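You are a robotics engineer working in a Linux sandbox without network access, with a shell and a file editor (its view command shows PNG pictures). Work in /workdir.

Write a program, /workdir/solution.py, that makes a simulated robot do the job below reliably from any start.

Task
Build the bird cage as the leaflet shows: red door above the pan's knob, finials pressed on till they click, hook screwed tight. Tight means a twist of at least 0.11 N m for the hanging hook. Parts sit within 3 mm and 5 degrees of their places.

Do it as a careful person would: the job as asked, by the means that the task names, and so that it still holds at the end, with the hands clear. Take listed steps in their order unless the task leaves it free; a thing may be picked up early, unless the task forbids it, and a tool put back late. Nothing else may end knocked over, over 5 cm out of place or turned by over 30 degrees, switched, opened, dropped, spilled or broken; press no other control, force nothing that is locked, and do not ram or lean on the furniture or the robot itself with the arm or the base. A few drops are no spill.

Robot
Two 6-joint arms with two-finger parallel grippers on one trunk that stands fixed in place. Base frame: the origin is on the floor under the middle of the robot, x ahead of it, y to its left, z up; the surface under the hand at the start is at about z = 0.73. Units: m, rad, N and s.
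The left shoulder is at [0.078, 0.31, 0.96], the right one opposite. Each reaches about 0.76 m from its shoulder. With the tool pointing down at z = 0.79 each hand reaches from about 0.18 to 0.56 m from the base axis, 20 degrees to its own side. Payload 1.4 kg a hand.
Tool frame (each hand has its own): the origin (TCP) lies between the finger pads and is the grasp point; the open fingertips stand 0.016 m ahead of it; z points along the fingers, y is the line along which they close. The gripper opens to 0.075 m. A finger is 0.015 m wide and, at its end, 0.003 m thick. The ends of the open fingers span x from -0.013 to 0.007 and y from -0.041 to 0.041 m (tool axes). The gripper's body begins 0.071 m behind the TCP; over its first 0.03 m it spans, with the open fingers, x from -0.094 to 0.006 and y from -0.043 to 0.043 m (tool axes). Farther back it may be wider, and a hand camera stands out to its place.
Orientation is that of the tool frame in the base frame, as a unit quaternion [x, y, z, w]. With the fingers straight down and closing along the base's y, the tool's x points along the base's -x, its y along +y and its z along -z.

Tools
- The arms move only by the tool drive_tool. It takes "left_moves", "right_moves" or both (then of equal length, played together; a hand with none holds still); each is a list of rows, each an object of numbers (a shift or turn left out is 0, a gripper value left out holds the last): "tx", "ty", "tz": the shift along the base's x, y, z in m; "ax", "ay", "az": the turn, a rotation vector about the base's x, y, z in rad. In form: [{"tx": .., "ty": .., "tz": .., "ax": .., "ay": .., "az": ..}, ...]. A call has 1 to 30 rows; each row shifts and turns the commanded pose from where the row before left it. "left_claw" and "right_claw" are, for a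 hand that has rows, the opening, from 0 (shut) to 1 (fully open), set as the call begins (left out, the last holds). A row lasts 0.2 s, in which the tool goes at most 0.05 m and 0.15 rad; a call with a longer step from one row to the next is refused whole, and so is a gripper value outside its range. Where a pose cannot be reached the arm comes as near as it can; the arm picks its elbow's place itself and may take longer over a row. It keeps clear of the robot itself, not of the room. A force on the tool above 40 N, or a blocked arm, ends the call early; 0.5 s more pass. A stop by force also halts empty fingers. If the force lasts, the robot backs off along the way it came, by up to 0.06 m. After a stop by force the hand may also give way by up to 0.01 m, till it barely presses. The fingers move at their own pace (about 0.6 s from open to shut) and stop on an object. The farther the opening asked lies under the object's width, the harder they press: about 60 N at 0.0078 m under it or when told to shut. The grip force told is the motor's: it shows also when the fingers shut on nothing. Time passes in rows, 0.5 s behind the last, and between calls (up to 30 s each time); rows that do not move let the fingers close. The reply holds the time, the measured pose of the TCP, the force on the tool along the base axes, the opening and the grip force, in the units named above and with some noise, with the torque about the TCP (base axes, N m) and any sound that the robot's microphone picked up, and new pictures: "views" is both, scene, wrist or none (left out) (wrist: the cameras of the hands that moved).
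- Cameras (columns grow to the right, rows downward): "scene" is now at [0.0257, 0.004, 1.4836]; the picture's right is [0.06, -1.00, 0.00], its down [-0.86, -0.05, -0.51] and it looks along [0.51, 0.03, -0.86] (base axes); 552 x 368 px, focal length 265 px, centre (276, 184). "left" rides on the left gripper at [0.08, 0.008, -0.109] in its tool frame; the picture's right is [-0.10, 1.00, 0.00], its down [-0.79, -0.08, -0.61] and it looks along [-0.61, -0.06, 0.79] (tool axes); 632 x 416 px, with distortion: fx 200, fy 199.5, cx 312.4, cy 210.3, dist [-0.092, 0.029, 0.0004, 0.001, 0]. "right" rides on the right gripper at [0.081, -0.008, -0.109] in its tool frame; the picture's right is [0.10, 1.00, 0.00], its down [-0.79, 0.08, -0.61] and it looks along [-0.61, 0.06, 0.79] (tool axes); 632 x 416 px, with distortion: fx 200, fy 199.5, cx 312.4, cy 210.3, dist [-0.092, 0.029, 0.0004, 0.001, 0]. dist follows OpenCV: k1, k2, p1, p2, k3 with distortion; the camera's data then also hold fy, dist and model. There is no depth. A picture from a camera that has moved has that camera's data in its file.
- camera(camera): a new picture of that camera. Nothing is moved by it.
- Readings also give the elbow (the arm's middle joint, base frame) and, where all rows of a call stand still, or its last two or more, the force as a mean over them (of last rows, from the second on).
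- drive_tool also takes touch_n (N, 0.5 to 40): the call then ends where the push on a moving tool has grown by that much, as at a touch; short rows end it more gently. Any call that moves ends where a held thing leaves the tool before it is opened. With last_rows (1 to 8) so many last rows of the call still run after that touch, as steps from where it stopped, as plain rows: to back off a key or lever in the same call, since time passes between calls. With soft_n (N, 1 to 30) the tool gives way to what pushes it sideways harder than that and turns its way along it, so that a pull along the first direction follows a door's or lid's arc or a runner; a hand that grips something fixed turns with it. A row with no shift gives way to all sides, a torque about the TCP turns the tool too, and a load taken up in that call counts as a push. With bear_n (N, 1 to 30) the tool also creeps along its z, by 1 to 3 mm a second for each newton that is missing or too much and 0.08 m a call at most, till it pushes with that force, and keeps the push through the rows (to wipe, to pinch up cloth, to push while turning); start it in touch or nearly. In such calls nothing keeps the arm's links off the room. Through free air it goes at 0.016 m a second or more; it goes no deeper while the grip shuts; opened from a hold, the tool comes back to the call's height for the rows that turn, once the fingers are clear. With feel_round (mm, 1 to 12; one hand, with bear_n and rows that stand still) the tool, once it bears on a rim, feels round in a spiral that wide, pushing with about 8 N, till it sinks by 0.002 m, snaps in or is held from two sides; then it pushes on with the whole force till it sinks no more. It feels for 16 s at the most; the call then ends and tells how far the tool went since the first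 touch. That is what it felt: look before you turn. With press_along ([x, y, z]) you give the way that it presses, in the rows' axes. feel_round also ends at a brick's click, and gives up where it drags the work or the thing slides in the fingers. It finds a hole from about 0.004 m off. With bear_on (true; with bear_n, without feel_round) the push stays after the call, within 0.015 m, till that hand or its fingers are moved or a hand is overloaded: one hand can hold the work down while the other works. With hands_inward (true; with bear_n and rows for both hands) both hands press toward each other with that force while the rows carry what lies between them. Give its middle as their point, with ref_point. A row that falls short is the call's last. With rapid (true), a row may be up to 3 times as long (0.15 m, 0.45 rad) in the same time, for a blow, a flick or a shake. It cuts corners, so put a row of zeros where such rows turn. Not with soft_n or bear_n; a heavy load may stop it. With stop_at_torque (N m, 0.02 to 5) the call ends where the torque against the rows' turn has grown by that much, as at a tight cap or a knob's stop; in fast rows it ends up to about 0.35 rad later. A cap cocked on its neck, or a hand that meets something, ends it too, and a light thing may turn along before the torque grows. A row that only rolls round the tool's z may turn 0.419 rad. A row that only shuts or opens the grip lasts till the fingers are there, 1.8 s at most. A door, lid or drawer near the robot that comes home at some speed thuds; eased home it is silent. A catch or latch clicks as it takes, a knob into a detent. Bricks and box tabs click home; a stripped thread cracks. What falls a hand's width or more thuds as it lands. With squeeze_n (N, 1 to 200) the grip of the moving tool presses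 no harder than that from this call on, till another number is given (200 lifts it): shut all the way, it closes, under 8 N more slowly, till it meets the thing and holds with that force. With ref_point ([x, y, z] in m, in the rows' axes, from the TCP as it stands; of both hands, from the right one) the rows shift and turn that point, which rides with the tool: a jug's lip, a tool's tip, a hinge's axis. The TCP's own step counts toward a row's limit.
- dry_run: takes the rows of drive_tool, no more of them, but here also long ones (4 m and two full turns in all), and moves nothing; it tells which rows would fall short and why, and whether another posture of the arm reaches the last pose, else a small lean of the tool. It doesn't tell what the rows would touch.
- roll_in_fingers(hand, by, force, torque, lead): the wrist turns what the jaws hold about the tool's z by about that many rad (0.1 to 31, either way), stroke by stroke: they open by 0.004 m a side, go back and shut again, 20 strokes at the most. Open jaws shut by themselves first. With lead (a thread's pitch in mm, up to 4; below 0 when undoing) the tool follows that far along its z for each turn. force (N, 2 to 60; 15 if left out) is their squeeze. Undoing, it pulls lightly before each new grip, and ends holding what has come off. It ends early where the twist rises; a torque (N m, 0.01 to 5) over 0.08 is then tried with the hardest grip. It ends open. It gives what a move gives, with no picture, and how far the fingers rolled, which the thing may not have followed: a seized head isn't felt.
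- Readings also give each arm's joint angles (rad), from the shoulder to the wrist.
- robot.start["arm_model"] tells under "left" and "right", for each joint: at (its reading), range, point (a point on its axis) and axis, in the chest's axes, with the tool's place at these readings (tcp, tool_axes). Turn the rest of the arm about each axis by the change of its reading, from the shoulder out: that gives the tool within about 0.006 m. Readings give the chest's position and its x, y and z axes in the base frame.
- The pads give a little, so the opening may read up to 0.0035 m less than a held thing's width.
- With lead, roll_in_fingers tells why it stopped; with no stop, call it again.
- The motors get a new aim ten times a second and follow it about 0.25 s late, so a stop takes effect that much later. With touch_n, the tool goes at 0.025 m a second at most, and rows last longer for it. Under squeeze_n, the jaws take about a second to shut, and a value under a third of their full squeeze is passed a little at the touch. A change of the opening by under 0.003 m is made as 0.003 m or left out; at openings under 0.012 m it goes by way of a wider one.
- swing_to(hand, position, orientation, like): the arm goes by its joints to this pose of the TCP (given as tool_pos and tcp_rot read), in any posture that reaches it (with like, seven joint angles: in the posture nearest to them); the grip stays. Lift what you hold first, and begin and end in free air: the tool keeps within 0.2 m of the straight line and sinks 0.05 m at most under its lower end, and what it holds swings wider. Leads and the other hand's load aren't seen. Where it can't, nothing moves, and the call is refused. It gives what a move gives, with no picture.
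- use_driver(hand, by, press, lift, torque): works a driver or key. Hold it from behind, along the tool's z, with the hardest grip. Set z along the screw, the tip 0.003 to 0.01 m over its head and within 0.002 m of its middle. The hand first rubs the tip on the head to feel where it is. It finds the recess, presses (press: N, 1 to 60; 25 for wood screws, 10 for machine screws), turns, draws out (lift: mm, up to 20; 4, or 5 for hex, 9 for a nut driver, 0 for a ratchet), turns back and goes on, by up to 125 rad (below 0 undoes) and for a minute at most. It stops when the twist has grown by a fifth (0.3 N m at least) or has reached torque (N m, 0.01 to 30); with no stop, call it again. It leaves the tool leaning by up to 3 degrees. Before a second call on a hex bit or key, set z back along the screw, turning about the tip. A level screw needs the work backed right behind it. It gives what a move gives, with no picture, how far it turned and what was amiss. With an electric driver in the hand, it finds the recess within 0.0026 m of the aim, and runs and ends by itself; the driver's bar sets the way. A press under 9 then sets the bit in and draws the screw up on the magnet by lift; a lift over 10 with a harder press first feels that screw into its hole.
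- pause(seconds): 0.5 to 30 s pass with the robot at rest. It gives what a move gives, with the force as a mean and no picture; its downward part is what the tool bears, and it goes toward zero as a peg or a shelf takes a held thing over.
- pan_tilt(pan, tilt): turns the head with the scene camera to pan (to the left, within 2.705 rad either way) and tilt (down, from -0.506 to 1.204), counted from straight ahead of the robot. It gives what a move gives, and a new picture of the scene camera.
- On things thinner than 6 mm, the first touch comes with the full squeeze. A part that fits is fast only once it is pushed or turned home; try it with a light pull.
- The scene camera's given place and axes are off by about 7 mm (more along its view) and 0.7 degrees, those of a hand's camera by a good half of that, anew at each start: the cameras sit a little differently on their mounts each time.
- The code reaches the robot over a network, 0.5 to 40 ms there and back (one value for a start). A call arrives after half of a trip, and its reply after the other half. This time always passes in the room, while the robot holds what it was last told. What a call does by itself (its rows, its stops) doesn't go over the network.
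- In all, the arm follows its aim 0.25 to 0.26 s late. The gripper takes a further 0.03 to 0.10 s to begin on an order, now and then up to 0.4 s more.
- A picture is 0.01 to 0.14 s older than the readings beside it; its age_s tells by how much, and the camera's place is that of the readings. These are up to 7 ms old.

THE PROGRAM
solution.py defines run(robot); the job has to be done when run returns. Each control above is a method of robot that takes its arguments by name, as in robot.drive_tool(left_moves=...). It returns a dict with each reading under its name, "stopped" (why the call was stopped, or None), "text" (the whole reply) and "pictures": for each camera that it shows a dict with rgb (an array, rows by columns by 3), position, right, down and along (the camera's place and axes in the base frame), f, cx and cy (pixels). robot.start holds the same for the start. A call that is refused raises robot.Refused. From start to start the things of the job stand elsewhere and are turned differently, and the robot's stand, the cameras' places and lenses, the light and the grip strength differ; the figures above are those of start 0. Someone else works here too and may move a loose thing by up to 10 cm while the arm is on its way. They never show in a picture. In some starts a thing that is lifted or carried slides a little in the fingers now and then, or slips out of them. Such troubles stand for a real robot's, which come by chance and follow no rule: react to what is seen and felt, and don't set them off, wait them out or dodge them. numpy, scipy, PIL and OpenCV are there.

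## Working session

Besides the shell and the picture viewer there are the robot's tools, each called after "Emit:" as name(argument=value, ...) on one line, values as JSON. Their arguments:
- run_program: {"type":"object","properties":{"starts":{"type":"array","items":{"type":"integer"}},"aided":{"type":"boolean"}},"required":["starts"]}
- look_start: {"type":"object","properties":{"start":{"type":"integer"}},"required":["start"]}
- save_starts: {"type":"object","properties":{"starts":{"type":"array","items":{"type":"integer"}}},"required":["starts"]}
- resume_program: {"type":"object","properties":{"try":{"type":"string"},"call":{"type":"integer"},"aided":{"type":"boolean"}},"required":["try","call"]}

Start 0 reads:
time_s: 0.0
left_tool_pos: [0.2752, 0.4448, 0.9709]
left_tcp_rot: [-0.001, 1.0, 0.005, -0.003]
left_force: [-0.4, 0.4, -0.9]
left_torque: [-0.01, 0.0, -0.04]
left_gripper_width: 0.075
left_gripper_force: 0.1
left_joint angles: [-0.504, 0.094, 0.0, 1.765, 1.283, 1.583, -0.501]
left_elbow: [0.0989, 0.322, 1.2231]
right_tool_pos: [0.3052, -0.1344, 1.0101]
right_tcp_rot: [-0.002, 1.0, 0.004, 0.002]
right_force: [0.2, 0.6, -0.7]
right_torque: [0.0, -0.02, -0.03]
right_gripper_width: 0.075
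right_gripper_force: 0.1
right_joint angles: [0.518, 0.236, 0.0, 1.44, 1.457, 1.566, 0.515]
right_elbow: [0.131, -0.2599, 1.2172]
chest position: [0.0001, -0.0001, 0.9599]
chest axes: [[1.0, -0.0004, 0.0], [0.0004, 1.0, 0.0], [0.0, 0.0, 1.0]]
head pan, tilt: [0.056, 1.031]
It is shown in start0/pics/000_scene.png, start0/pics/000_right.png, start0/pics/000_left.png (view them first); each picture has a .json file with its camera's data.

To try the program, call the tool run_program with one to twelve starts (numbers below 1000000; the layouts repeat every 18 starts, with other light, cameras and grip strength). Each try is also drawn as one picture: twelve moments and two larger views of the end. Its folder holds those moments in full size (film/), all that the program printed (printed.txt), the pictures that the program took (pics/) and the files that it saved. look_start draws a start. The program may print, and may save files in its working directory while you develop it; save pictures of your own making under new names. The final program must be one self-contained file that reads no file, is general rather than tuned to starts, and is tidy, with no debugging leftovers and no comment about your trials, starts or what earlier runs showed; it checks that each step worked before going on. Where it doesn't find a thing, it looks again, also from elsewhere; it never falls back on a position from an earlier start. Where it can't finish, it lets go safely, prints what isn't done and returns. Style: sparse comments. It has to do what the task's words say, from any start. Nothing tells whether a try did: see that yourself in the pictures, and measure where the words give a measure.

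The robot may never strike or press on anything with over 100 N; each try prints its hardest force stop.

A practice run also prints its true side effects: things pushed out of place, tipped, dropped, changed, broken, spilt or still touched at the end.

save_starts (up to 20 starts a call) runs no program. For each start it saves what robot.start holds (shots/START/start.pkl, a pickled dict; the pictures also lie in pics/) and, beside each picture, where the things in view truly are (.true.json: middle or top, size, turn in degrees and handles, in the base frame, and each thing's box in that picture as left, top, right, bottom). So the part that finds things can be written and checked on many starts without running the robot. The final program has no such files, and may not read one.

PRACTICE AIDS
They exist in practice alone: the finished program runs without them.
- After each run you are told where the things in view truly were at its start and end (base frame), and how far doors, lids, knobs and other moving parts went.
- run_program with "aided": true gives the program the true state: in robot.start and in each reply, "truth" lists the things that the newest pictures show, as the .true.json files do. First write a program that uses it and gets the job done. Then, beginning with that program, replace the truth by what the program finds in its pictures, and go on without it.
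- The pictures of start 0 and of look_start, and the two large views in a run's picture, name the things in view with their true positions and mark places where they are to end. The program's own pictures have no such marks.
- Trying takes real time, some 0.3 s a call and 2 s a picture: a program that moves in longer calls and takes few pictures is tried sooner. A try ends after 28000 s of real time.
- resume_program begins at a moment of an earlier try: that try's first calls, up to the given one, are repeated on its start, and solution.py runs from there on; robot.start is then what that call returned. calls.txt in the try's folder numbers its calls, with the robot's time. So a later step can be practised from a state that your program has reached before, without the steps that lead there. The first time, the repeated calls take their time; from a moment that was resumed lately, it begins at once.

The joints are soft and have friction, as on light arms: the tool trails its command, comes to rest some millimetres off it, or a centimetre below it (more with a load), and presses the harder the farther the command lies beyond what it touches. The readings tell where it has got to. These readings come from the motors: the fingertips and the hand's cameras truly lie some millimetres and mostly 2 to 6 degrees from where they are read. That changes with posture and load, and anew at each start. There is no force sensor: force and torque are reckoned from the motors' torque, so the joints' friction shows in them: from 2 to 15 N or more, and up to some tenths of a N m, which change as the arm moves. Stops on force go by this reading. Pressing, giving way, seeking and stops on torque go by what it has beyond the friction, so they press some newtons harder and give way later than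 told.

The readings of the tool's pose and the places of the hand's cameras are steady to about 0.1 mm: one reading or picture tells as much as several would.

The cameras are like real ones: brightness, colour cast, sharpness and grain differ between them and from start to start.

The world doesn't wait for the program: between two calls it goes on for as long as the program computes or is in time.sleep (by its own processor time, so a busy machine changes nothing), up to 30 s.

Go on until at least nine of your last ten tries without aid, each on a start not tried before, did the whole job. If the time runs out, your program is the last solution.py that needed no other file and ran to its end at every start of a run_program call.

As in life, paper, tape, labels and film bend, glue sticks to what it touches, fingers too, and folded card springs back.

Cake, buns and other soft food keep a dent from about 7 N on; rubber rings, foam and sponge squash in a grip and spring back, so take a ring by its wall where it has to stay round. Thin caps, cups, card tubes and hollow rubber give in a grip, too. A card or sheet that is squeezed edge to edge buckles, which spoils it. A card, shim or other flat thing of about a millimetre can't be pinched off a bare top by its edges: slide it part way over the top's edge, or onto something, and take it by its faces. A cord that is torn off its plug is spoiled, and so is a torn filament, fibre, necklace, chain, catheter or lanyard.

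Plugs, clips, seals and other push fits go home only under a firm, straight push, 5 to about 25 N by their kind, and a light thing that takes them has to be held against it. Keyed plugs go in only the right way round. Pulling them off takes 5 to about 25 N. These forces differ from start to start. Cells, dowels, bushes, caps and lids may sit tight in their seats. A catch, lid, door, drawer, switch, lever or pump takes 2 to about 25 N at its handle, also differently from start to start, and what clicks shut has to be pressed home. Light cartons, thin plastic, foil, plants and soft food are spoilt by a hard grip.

```bash
cd /workdir; ls -laR . | head -50; cat start0/pics/*.json; nproc; python3 -c "import cv2, scipy, numpy; print(cv2.__version__, scipy.__version__, numpy.__version__)"
```

```text
.:
total 16
drwxr-xr-x  4 agent agent 4096 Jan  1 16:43 .
drwxr-xr-x 22 root  root  4096 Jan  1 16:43 ..
drwxr-xr-x  2 agent agent 4096 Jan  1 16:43 pics
drwxr-xr-x  3 agent agent 4096 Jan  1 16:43 start0

./pics:
total 8
drwxr-xr-x 2 agent agent 4096 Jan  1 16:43 .
drwxr-xr-x 4 agent agent 4096 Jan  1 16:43 ..

./start0:
total 12
drwxr-xr-x 3 agent agent 4096 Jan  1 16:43 .
drwxr-xr-x 4 agent agent 4096 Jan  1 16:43 ..
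drwxr-xr-x 2 agent agent 4096 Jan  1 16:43 pics

./start0/pics:
total 972
drwxr-xr-x 2 agent agent   4096 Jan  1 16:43 .
drwxr-xr-x 3 agent agent   4096 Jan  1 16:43 ..
-rw-r--r-- 1 agent agent    272 Jan  1  1970 000_left.json
-rw-r--r-- 1 agent agent 341697 Jan  1  1970 000_left.png
-rw-r--r-- 1 agent agent    273 Jan  1  1970 000_right.json
-rw-r--r-- 1 agent agent 323773 Jan  1  1970 000_right.png
-rw-r--r-- 1 agent agent    196 Jan  1  1970 000_scene.json
-rw-r--r-- 1 agent agent 301236 Jan  1  1970 000_scene.png
{"position": [0.196, 0.4512, 1.0809], "right": [0.0953, 0.9954, 0.0107], "down": [0.7912, -0.0823, 0.6059], "along": [0.6041, -0.0493, -0.7955], "f": 200.0, "cx": 312.4, "cy": 210.3, "fy": 199.5, "dist": [-0.092, 0.029, 0.0004, 0.001, 0], "model": "radial", "age_s": 0.03}{"position": [0.2248, -0.1435, 1.1189], "right": [-0.101, 0.9949, 0.0084], "down": [0.7854, 0.0746, 0.6145], "along": [0.6107, 0.0687, -0.7889], "f": 200.0, "cx": 312.4, "cy": 210.3, "fy": 199.5, "dist": [-0.092, 0.029, 0.0004, 0.001, 0], "model": "radial", "age_s": 0.056}{"position": [0.0257, 0.004, 1.4836], "right": [0.0555, -0.9985, 0.0], "down": [-0.8565, -0.0476, -0.514], "along": [0.5132, 0.0285, -0.8578], "f": 264.6, "cx": 276.0, "cy": 184.0, "age_s": 0.048}2
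4.12.0 1.16.1 2.3.5
```

View /workdir/start0/pics/000_scene.png

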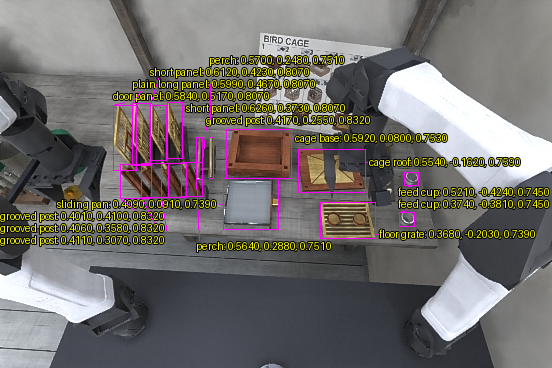

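View /workdir/start0/pics/000_right.png

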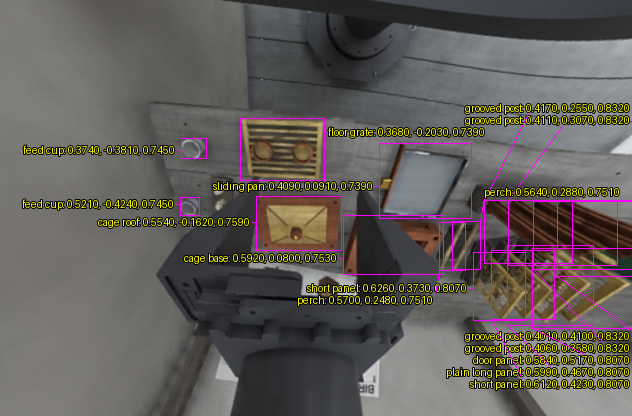

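View /workdir/start0/pics/000_left.png

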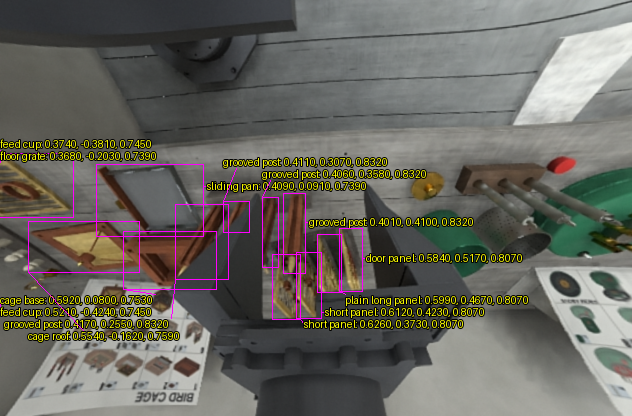

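Emit:
save_starts(starts=[0,1,2,3,4,5,6,7,8,9,10,11,12,13,14,15,16,17])

```text
shots/0: start.pkl, pics/000_scene.true.json, pics/000_right.true.json, pics/000_left.true.json
shots/1: start.pkl, pics/000_scene.true.json, pics/000_right.true.json, pics/000_left.true.json
shots/2: start.pkl, pics/000_scene.true.json, pics/000_right.true.json, pics/000_left.true.json
shots/3: start.pkl, pics/000_scene.true.json, pics/000_right.true.json, pics/000_left.true.json
shots/4: start.pkl, pics/000_scene.true.json, pics/000_right.true.json, pics/000_left.true.json
shots/5: start.pkl, pics/000_scene.true.json, pics/000_right.true.json, pics/000_left.true.json
shots/6: start.pkl, pics/000_scene.true.json, pics/000_right.true.json, pics/000_left.true.json
shots/7: start.pkl, pics/000_scene.true.json, pics/000_right.true.json, pics/000_left.true.json
shots/8: start.pkl, pics/000_scene.true.json, pics/000_right.true.json, pics/000_left.true.json
shots/9: start.pkl, pics/000_scene.true.json, pics/000_right.true.json, pics/000_left.true.json
shots/10: start.pkl, pics/000_scene.true.json, pics/000_right.true.json, pics/000_left.true.json
shots/11: start.pkl, pics/000_scene.true.json, pics/000_right.true.json, pics/000_left.true.json
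shots/12: start.pkl, pics/000_scene.true.json, pics/000_right.true.json, pics/000_left.true.json
shots/13: start.pkl, pics/000_scene.true.json, pics/000_right.true.json, pics/000_left.true.json
shots/14: start.pkl, pics/000_scene.true.json, pics/000_right.true.json, pics/000_left.true.json
shots/15: start.pkl, pics/000_scene.true.json, pics/000_right.true.json, pics/000_left.true.json
shots/16: start.pkl, pics/000_scene.true.json, pics/000_right.true.json, pics/000_left.true.json
shots/17: start.pkl, pics/000_scene.true.json, pics/000_right.true.json, pics/000_left.true.json
```

Emit:
look_start(start=1)

```text
time_s: 0.0
left_tool_pos: [0.2721, 0.4477, 0.9959]
left_tcp_rot: [-0.001, 1.0, 0.008, 0.001]
left_force: [-0.3, -0.1, 0.3]
left_torque: [0.01, 0.02, 0.01]
left_gripper_width: 0.0749
left_gripper_force: 0.2
left_joint angles: [-0.517, 0.08, 0.0, 1.679, 1.372, 1.583, -0.513]
left_elbow: [0.0959, 0.3199, 1.2227]
right_tool_pos: [0.3063, -0.3018, 0.9958]
right_tcp_rot: [-0.001, 1.0, -0.002, 0.001]
right_force: [0.3, -0.1, 0.1]
right_torque: [0.0, -0.02, 0.01]
right_gripper_width: 0.0749
right_gripper_force: 0.1
right_joint angles: [-0.003, 0.068, 0.0, 1.693, 1.379, 1.574, -0.003]
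right_elbow: [0.098, -0.3001, 1.223]
chest position: [0.0001, -0.0, 0.9598]
chest axes: [[1.0, 0.0, 0.0], [0.0, 1.0, 0.0], [0.0, 0.0, 1.0]]
head pan, tilt: [0.19, 1.138]
pictures: runs/002_start1/pics/000_scene.png, runs/002_start1/pics/000_right.png, runs/002_start1/pics/000_left.png
```

```bash
cd /workdir; ls shots/0 shots/0/pics; cat shots/0/pics/000_scene.true.json; echo; python3 -c "
import pickle
d=pickle.load(open('shots/0/start.pkl','rb'))
for k,v in d.items():
    if k=='pictures':
        for c,p in v.items(): print(c,{kk:(vv if kk!='rgb' else vv.shape) for kk,vv in p.items()})
    else: print(k,repr(v))
"
```

```text
shots/0:
pics
start.pkl

shots/0/pics:
000_left.json
000_left.png
000_left.true.json
000_right.json
000_right.png
000_right.true.json
000_scene.json
000_scene.png
000_scene.true.json
{"time_s": 0.0, "things": [{"name": "cage base", "centre": [0.592, 0.08, 0.753], "size": [0.206, 0.166, 0.046], "yaw": -90.0, "tilt": 0, "foot_top_z": [0.73, 0.776], "box": [226, 129, 291, 178]}, {"name": "sliding pan", "centre": [0.409, 0.091, 0.739], "size": [0.17, 0.165, 0.019], "yaw": 1.0, "tilt": 0, "foot_top_z": [0.73, 0.749], "box": [223, 178, 278, 229]}, {"name": "floor grate", "centre": [0.368, -0.203, 0.739], "size": [0.152, 0.116, 0.018], "yaw": 93.0, "tilt": 0, "foot_top_z": [0.73, 0.748], "box": [320, 202, 375, 238]}, {"name": "feed cup", "centre": [0.374, -0.381, 0.745], "size": [0.036, 0.034, 0.03], "yaw": 128.0, "tilt": 0, "foot_top_z": [0.73, 0.76], "box": [399, 212, 414, 226]}, {"name": "feed cup", "centre": [0.521, -0.424, 0.745], "size": [0.036, 0.034, 0.03], "yaw": 93.0, "tilt": 0, "foot_top_z": [0.73, 0.76], "box": [404, 172, 418, 185]}, {"name": "grooved post", "centre": [0.401, 0.41, 0.832], "size": [0.022, 0.022, 0.193], "yaw": -84.0, "tilt":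 0, "foot_top_z": [0.736, 0.929], "box": [120, 164, 151, 198]}, {"name": "grooved post", "centre": [0.406, 0.358, 0.832], "size": [0.022, 0.022, 0.193], "yaw": -84.0, "tilt": 0, "foot_top_z": [0.736, 0.929], "box": [141, 163, 168, 197]}, {"name": "grooved post", "centre": [0.411, 0.307, 0.832], "size": [0.022, 0.022, 0.193], "yaw": -84.0, "tilt": 0, "foot_top_z": [0.736, 0.929], "box": [161, 163, 186, 197]}, {"name": "grooved post", "centre": [0.417, 0.255, 0.832], "size": [0.022, 0.022, 0.193], "yaw": -84.0, "tilt": 0, "foot_top_z": [0.736, 0.929], "box": [181, 162, 202, 196]}, {"name": "door panel", "centre": [0.584, 0.517, 0.807], "size": [0.167, 0.006, 0.139], "yaw": 16.0, "tilt": 0, "foot_top_z": [0.738, 0.877], "box": [113, 105, 136, 170]}, {"name": "plain long panel", "centre": [0.599, 0.467, 0.807], "size": [0.167, 0.006, 0.139], "yaw": 16.0, "tilt": 0, "foot_top_z": [0.738, 0.877], "box": [132, 103, 150, 165]}, {"name": "short panel", "centre": [0.612, 0.423, 0.807], "size": [0.127, 0.018, 0.139], "yaw": 16.0, "tilt": 0, "foot_top_z": [0.738, 0.877], "box": [150, 105, 166, 160]}, {"name": "short panel", "centre": [0.626, 0.373, 0.807], "size": [0.127, 0.018, 0.139], "yaw": 16.0, "tilt": 0, "foot_top_z": [0.738, 0.877], "box": [167, 102, 182, 158]}, {"name": "perch", "centre": [0.564, 0.288, 0.751], "size": [0.01, 0.01, 0.172], "yaw": -81.0, "tilt": 90, "foot_top_z": [0.745, 0.757], "box": [196, 137, 202, 179]}, {"name": "perch", "centre": [0.57, 0.248, 0.751], "size": [0.01, 0.01, 0.172], "yaw": -81.0, "tilt": 90, "foot_top_z": [0.745, 0.757], "box": [209, 137, 213, 178]}, {"name": "cage roof", "centre": [0.554, -0.162, 0.759], "size": [0.206, 0.166, 0.059], "yaw": -84.0, "tilt": 0, "foot_top_z": [0.73, 0.789], "box": [298, 149, 365, 192]}]}
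stopped None
text 'time_s: 0.0\nleft_tool_pos: [0.2752, 0.4448, 0.9709]\nleft_tcp_rot: [-0.001, 1.0, 0.005, -0.003]\nleft_force: [-0.4, 0.4, -0.9]\nleft_torque: [-0.01, 0.0, -0.04]\nleft_gripper_width: 0.075\nleft_gripper_force: 0.1\nleft_joint angles: [-0.504, 0.094, 0.0, 1.765, 1.283, 1.583, -0.501]\nleft_elbow: [0.0989, 0.322, 1.2231]\nright_tool_pos: [0.3052, -0.1344, 1.0101]\nright_tcp_rot: [-0.002, 1.0, 0.004, 0.002]\nright_force: [0.2, 0.6, -0.7]\nright_torque: [0.0, -0.02, -0.03]\nright_gripper_width: 0.075\nright_gripper_force: 0.1\nright_joint angles: [0.518, 0.236, 0.0, 1.44, 1.457, 1.566, 0.515]\nright_elbow: [0.131, -0.2599, 1.2172]\nchest position: [0.0001, -0.0001, 0.9599]\nchest axes: [[1.0, -0.0004, 0.0], [0.0004, 1.0, 0.0], [0.0, 0.0, 1.0]]\nhead pan, tilt: [0.056, 1.031]'
time_s 0.0
left_tool_pos [0.2752, 0.4448, 0.9709]
left_tcp_rot [-0.001, 1.0, 0.005, -0.003]
left_force [-0.4, 0.4, -0.9]
left_torque [-0.01, 0.0, -0.04]
left_gripper_width 0.075
left_gripper_force 0.1
left_joint angles [-0.504, 0.094, 0.0, 1.765, 1.283, 1.583, -0.501]
left_elbow [0.0989, 0.322, 1.2231]
right_tool_pos [0.3052, -0.1344, 1.0101]
right_tcp_rot [-0.002, 1.0, 0.004, 0.002]
right_force [0.2, 0.6, -0.7]
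right_torque [0.0, -0.02, -0.03]
right_gripper_width 0.075
right_gripper_force 0.1
right_joint angles [0.518, 0.236, 0.0, 1.44, 1.457, 1.566, 0.515]
right_elbow [0.131, -0.2599, 1.2172]
chest position [0.0001, -0.0001, 0.9599]
chest axes [[1.0, -0.0004, 0.0], [0.0004, 1.0, 0.0], [0.0, 0.0, 1.0]]
head pan, tilt [0.056, 1.031]
scene {'position': array([0.0257, 0.004 , 1.4836]), 'right': array([ 0.0555, -0.9985,  0.    ]), 'down': array([-0.8565, -0.0476, -0.514 ]), 'along': array([ 0.5132,  0.0285, -0.8578]), 'f': 264.6, 'cx': 276.0, 'cy': 184.0, 'age_s': 0.048, 'rgb': (368, 552, 3)}
right {'position': array([ 0.2248, -0.1435,  1.1189]), 'right': array([-0.101 ,  0.9949,  0.0084]), 'down': array([0.7854, 0.0746, 0.6145]), 'along': array([ 0.6107,  0.0687, -0.7889]), 'f': 200.0, 'cx': 312.4, 'cy': 210.3, 'fy': 199.5, 'dist': array([-0.092 ,  0.029 ,  0.0004,  0.001 ,  0.    ]), 'model': 'radial', 'age_s': 0.056, 'rgb': (416, 632, 3)}
left {'position': array([0.196 , 0.4512, 1.0809]), 'right': array([0.0953, 0.9954, 0.0107]), 'down': array([ 0.7912, -0.0823,  0.6059]), 'along': array([ 0.6041, -0.0493, -0.7955]), 'f': 200.0, 'cx': 312.4, 'cy': 210.3, 'fy': 199.5, 'dist': array([-0.092 ,  0.029 ,  0.0004,  0.001 ,  0.    ]), 'model': 'radial', 'age_s': 0.03, 'rgb': (416, 632, 3)}
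arm_model {'left': {'at': [-0.50353, 0.09425, 0.0, 1.76383, 1.28264, 1.58319, -0.50143], 'range': [[-2.58309, 3.01942], [-1.53589, 2.05949], [0.0, 0.0], [0.03491, 3.05433], [-1.53589, 1.53589], [0.03491, 3.10669], [-2.05949, 2.05949]], 'point': [[0.06, 0.3, -0.0409], [0.0775, 0.3096, 0.0], [0.0775, 0.3096, 0.0], [0.0993, 0.3216, 0.2628], [0.32, 0.4432, 0.2509], [0.3546, 0.4623, 0.177], [0.3198, 0.4437, 0.1416]], 'axis': [[0.0, 0.0, -1.0], [-0.4826, 0.8758, 0.0], [0.0, 0.0, 0.0], [-0.4826, 0.8758, 0.0], [-0.4826, 0.8758, 0.0], [0.8759, 0.4826, 0.0008], [0.0052, -0.0112, 0.9999]], 'slides': [False, False, False, False, False, False, False], 'tcp': [0.2752, 0.445, 0.0109], 'tool_axes': [[-1.0, -0.0022, 0.0052], [-0.0022, 0.9999, 0.0112], [-0.0052, 0.0112, -0.9999]]}, 'right': {'at': [0.51784, 0.23649, 0.0, 1.44007, 1.45787, 1.56539, 0.51435], 'range': [[-2.58309, 3.01942], [-1.53589, 2.05949], [0.0, 0.0], [0.03491, 3.05433], [-1.53589, 1.53589], [0.03491, 3.10669], [-2.05949, 2.05949]], 'point': [[0.06, -0.3, -0.0409], [0.0774, -0.2901, 0.0], [0.0774, -0.2901, 0.0], [0.1311, -0.2595, 0.2567], [0.3483, -0.1357, 0.2904], [0.3831, -0.116, 0.2167], [0.3489, -0.1352, 0.1812]], 'axis': [[0.0, 0.0, 1.0], [-0.495, 0.8689, 0.0], [0.0, 0.0, 0.0], [-0.495, 0.8689, 0.0], [-0.495, 0.8689, 0.0], [-0.8689, -0.4949, -0.0072], [0.0036, 0.0083, -1.0]], 'slides': [False, False, False, False, False, False, False], 'tcp': [0.3054, -0.1343, 0.05], 'tool_axes': [[-1.0, -0.0035, -0.0036], [-0.0035, 1.0, 0.0083], [0.0036, 0.0083, -1.0]]}}
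```

View /workdir/runs/002_start1/pics/000_scene.png

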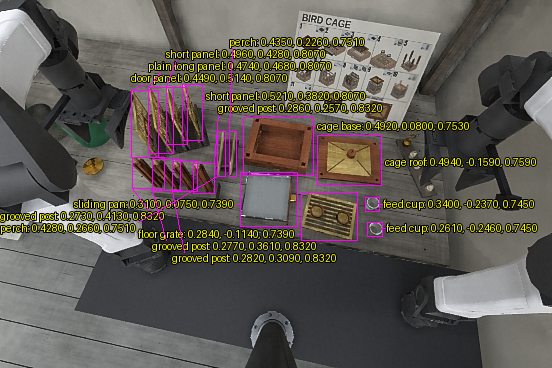

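```bash
cd /workdir; mkdir -p v; python3 -c "
import cv2,numpy as np
ims=[cv2.imread(f'shots/{i}/pics/000_scene.png') for i in range(18)]
for k in range(2):
    rows=[np.hstack(ims[k*9+r*3:k*9+r*3+3]) for r in range(3)]
    cv2.imwrite(f'v/all{k}.png',np.vstack(rows))
cv2.imwrite('v/s1.png',cv2.resize(ims[1][0:260,90:480],None,fx=4,fy=4,interpolation=cv2.INTER_CUBIC))
"
```

```text
(no output)
```

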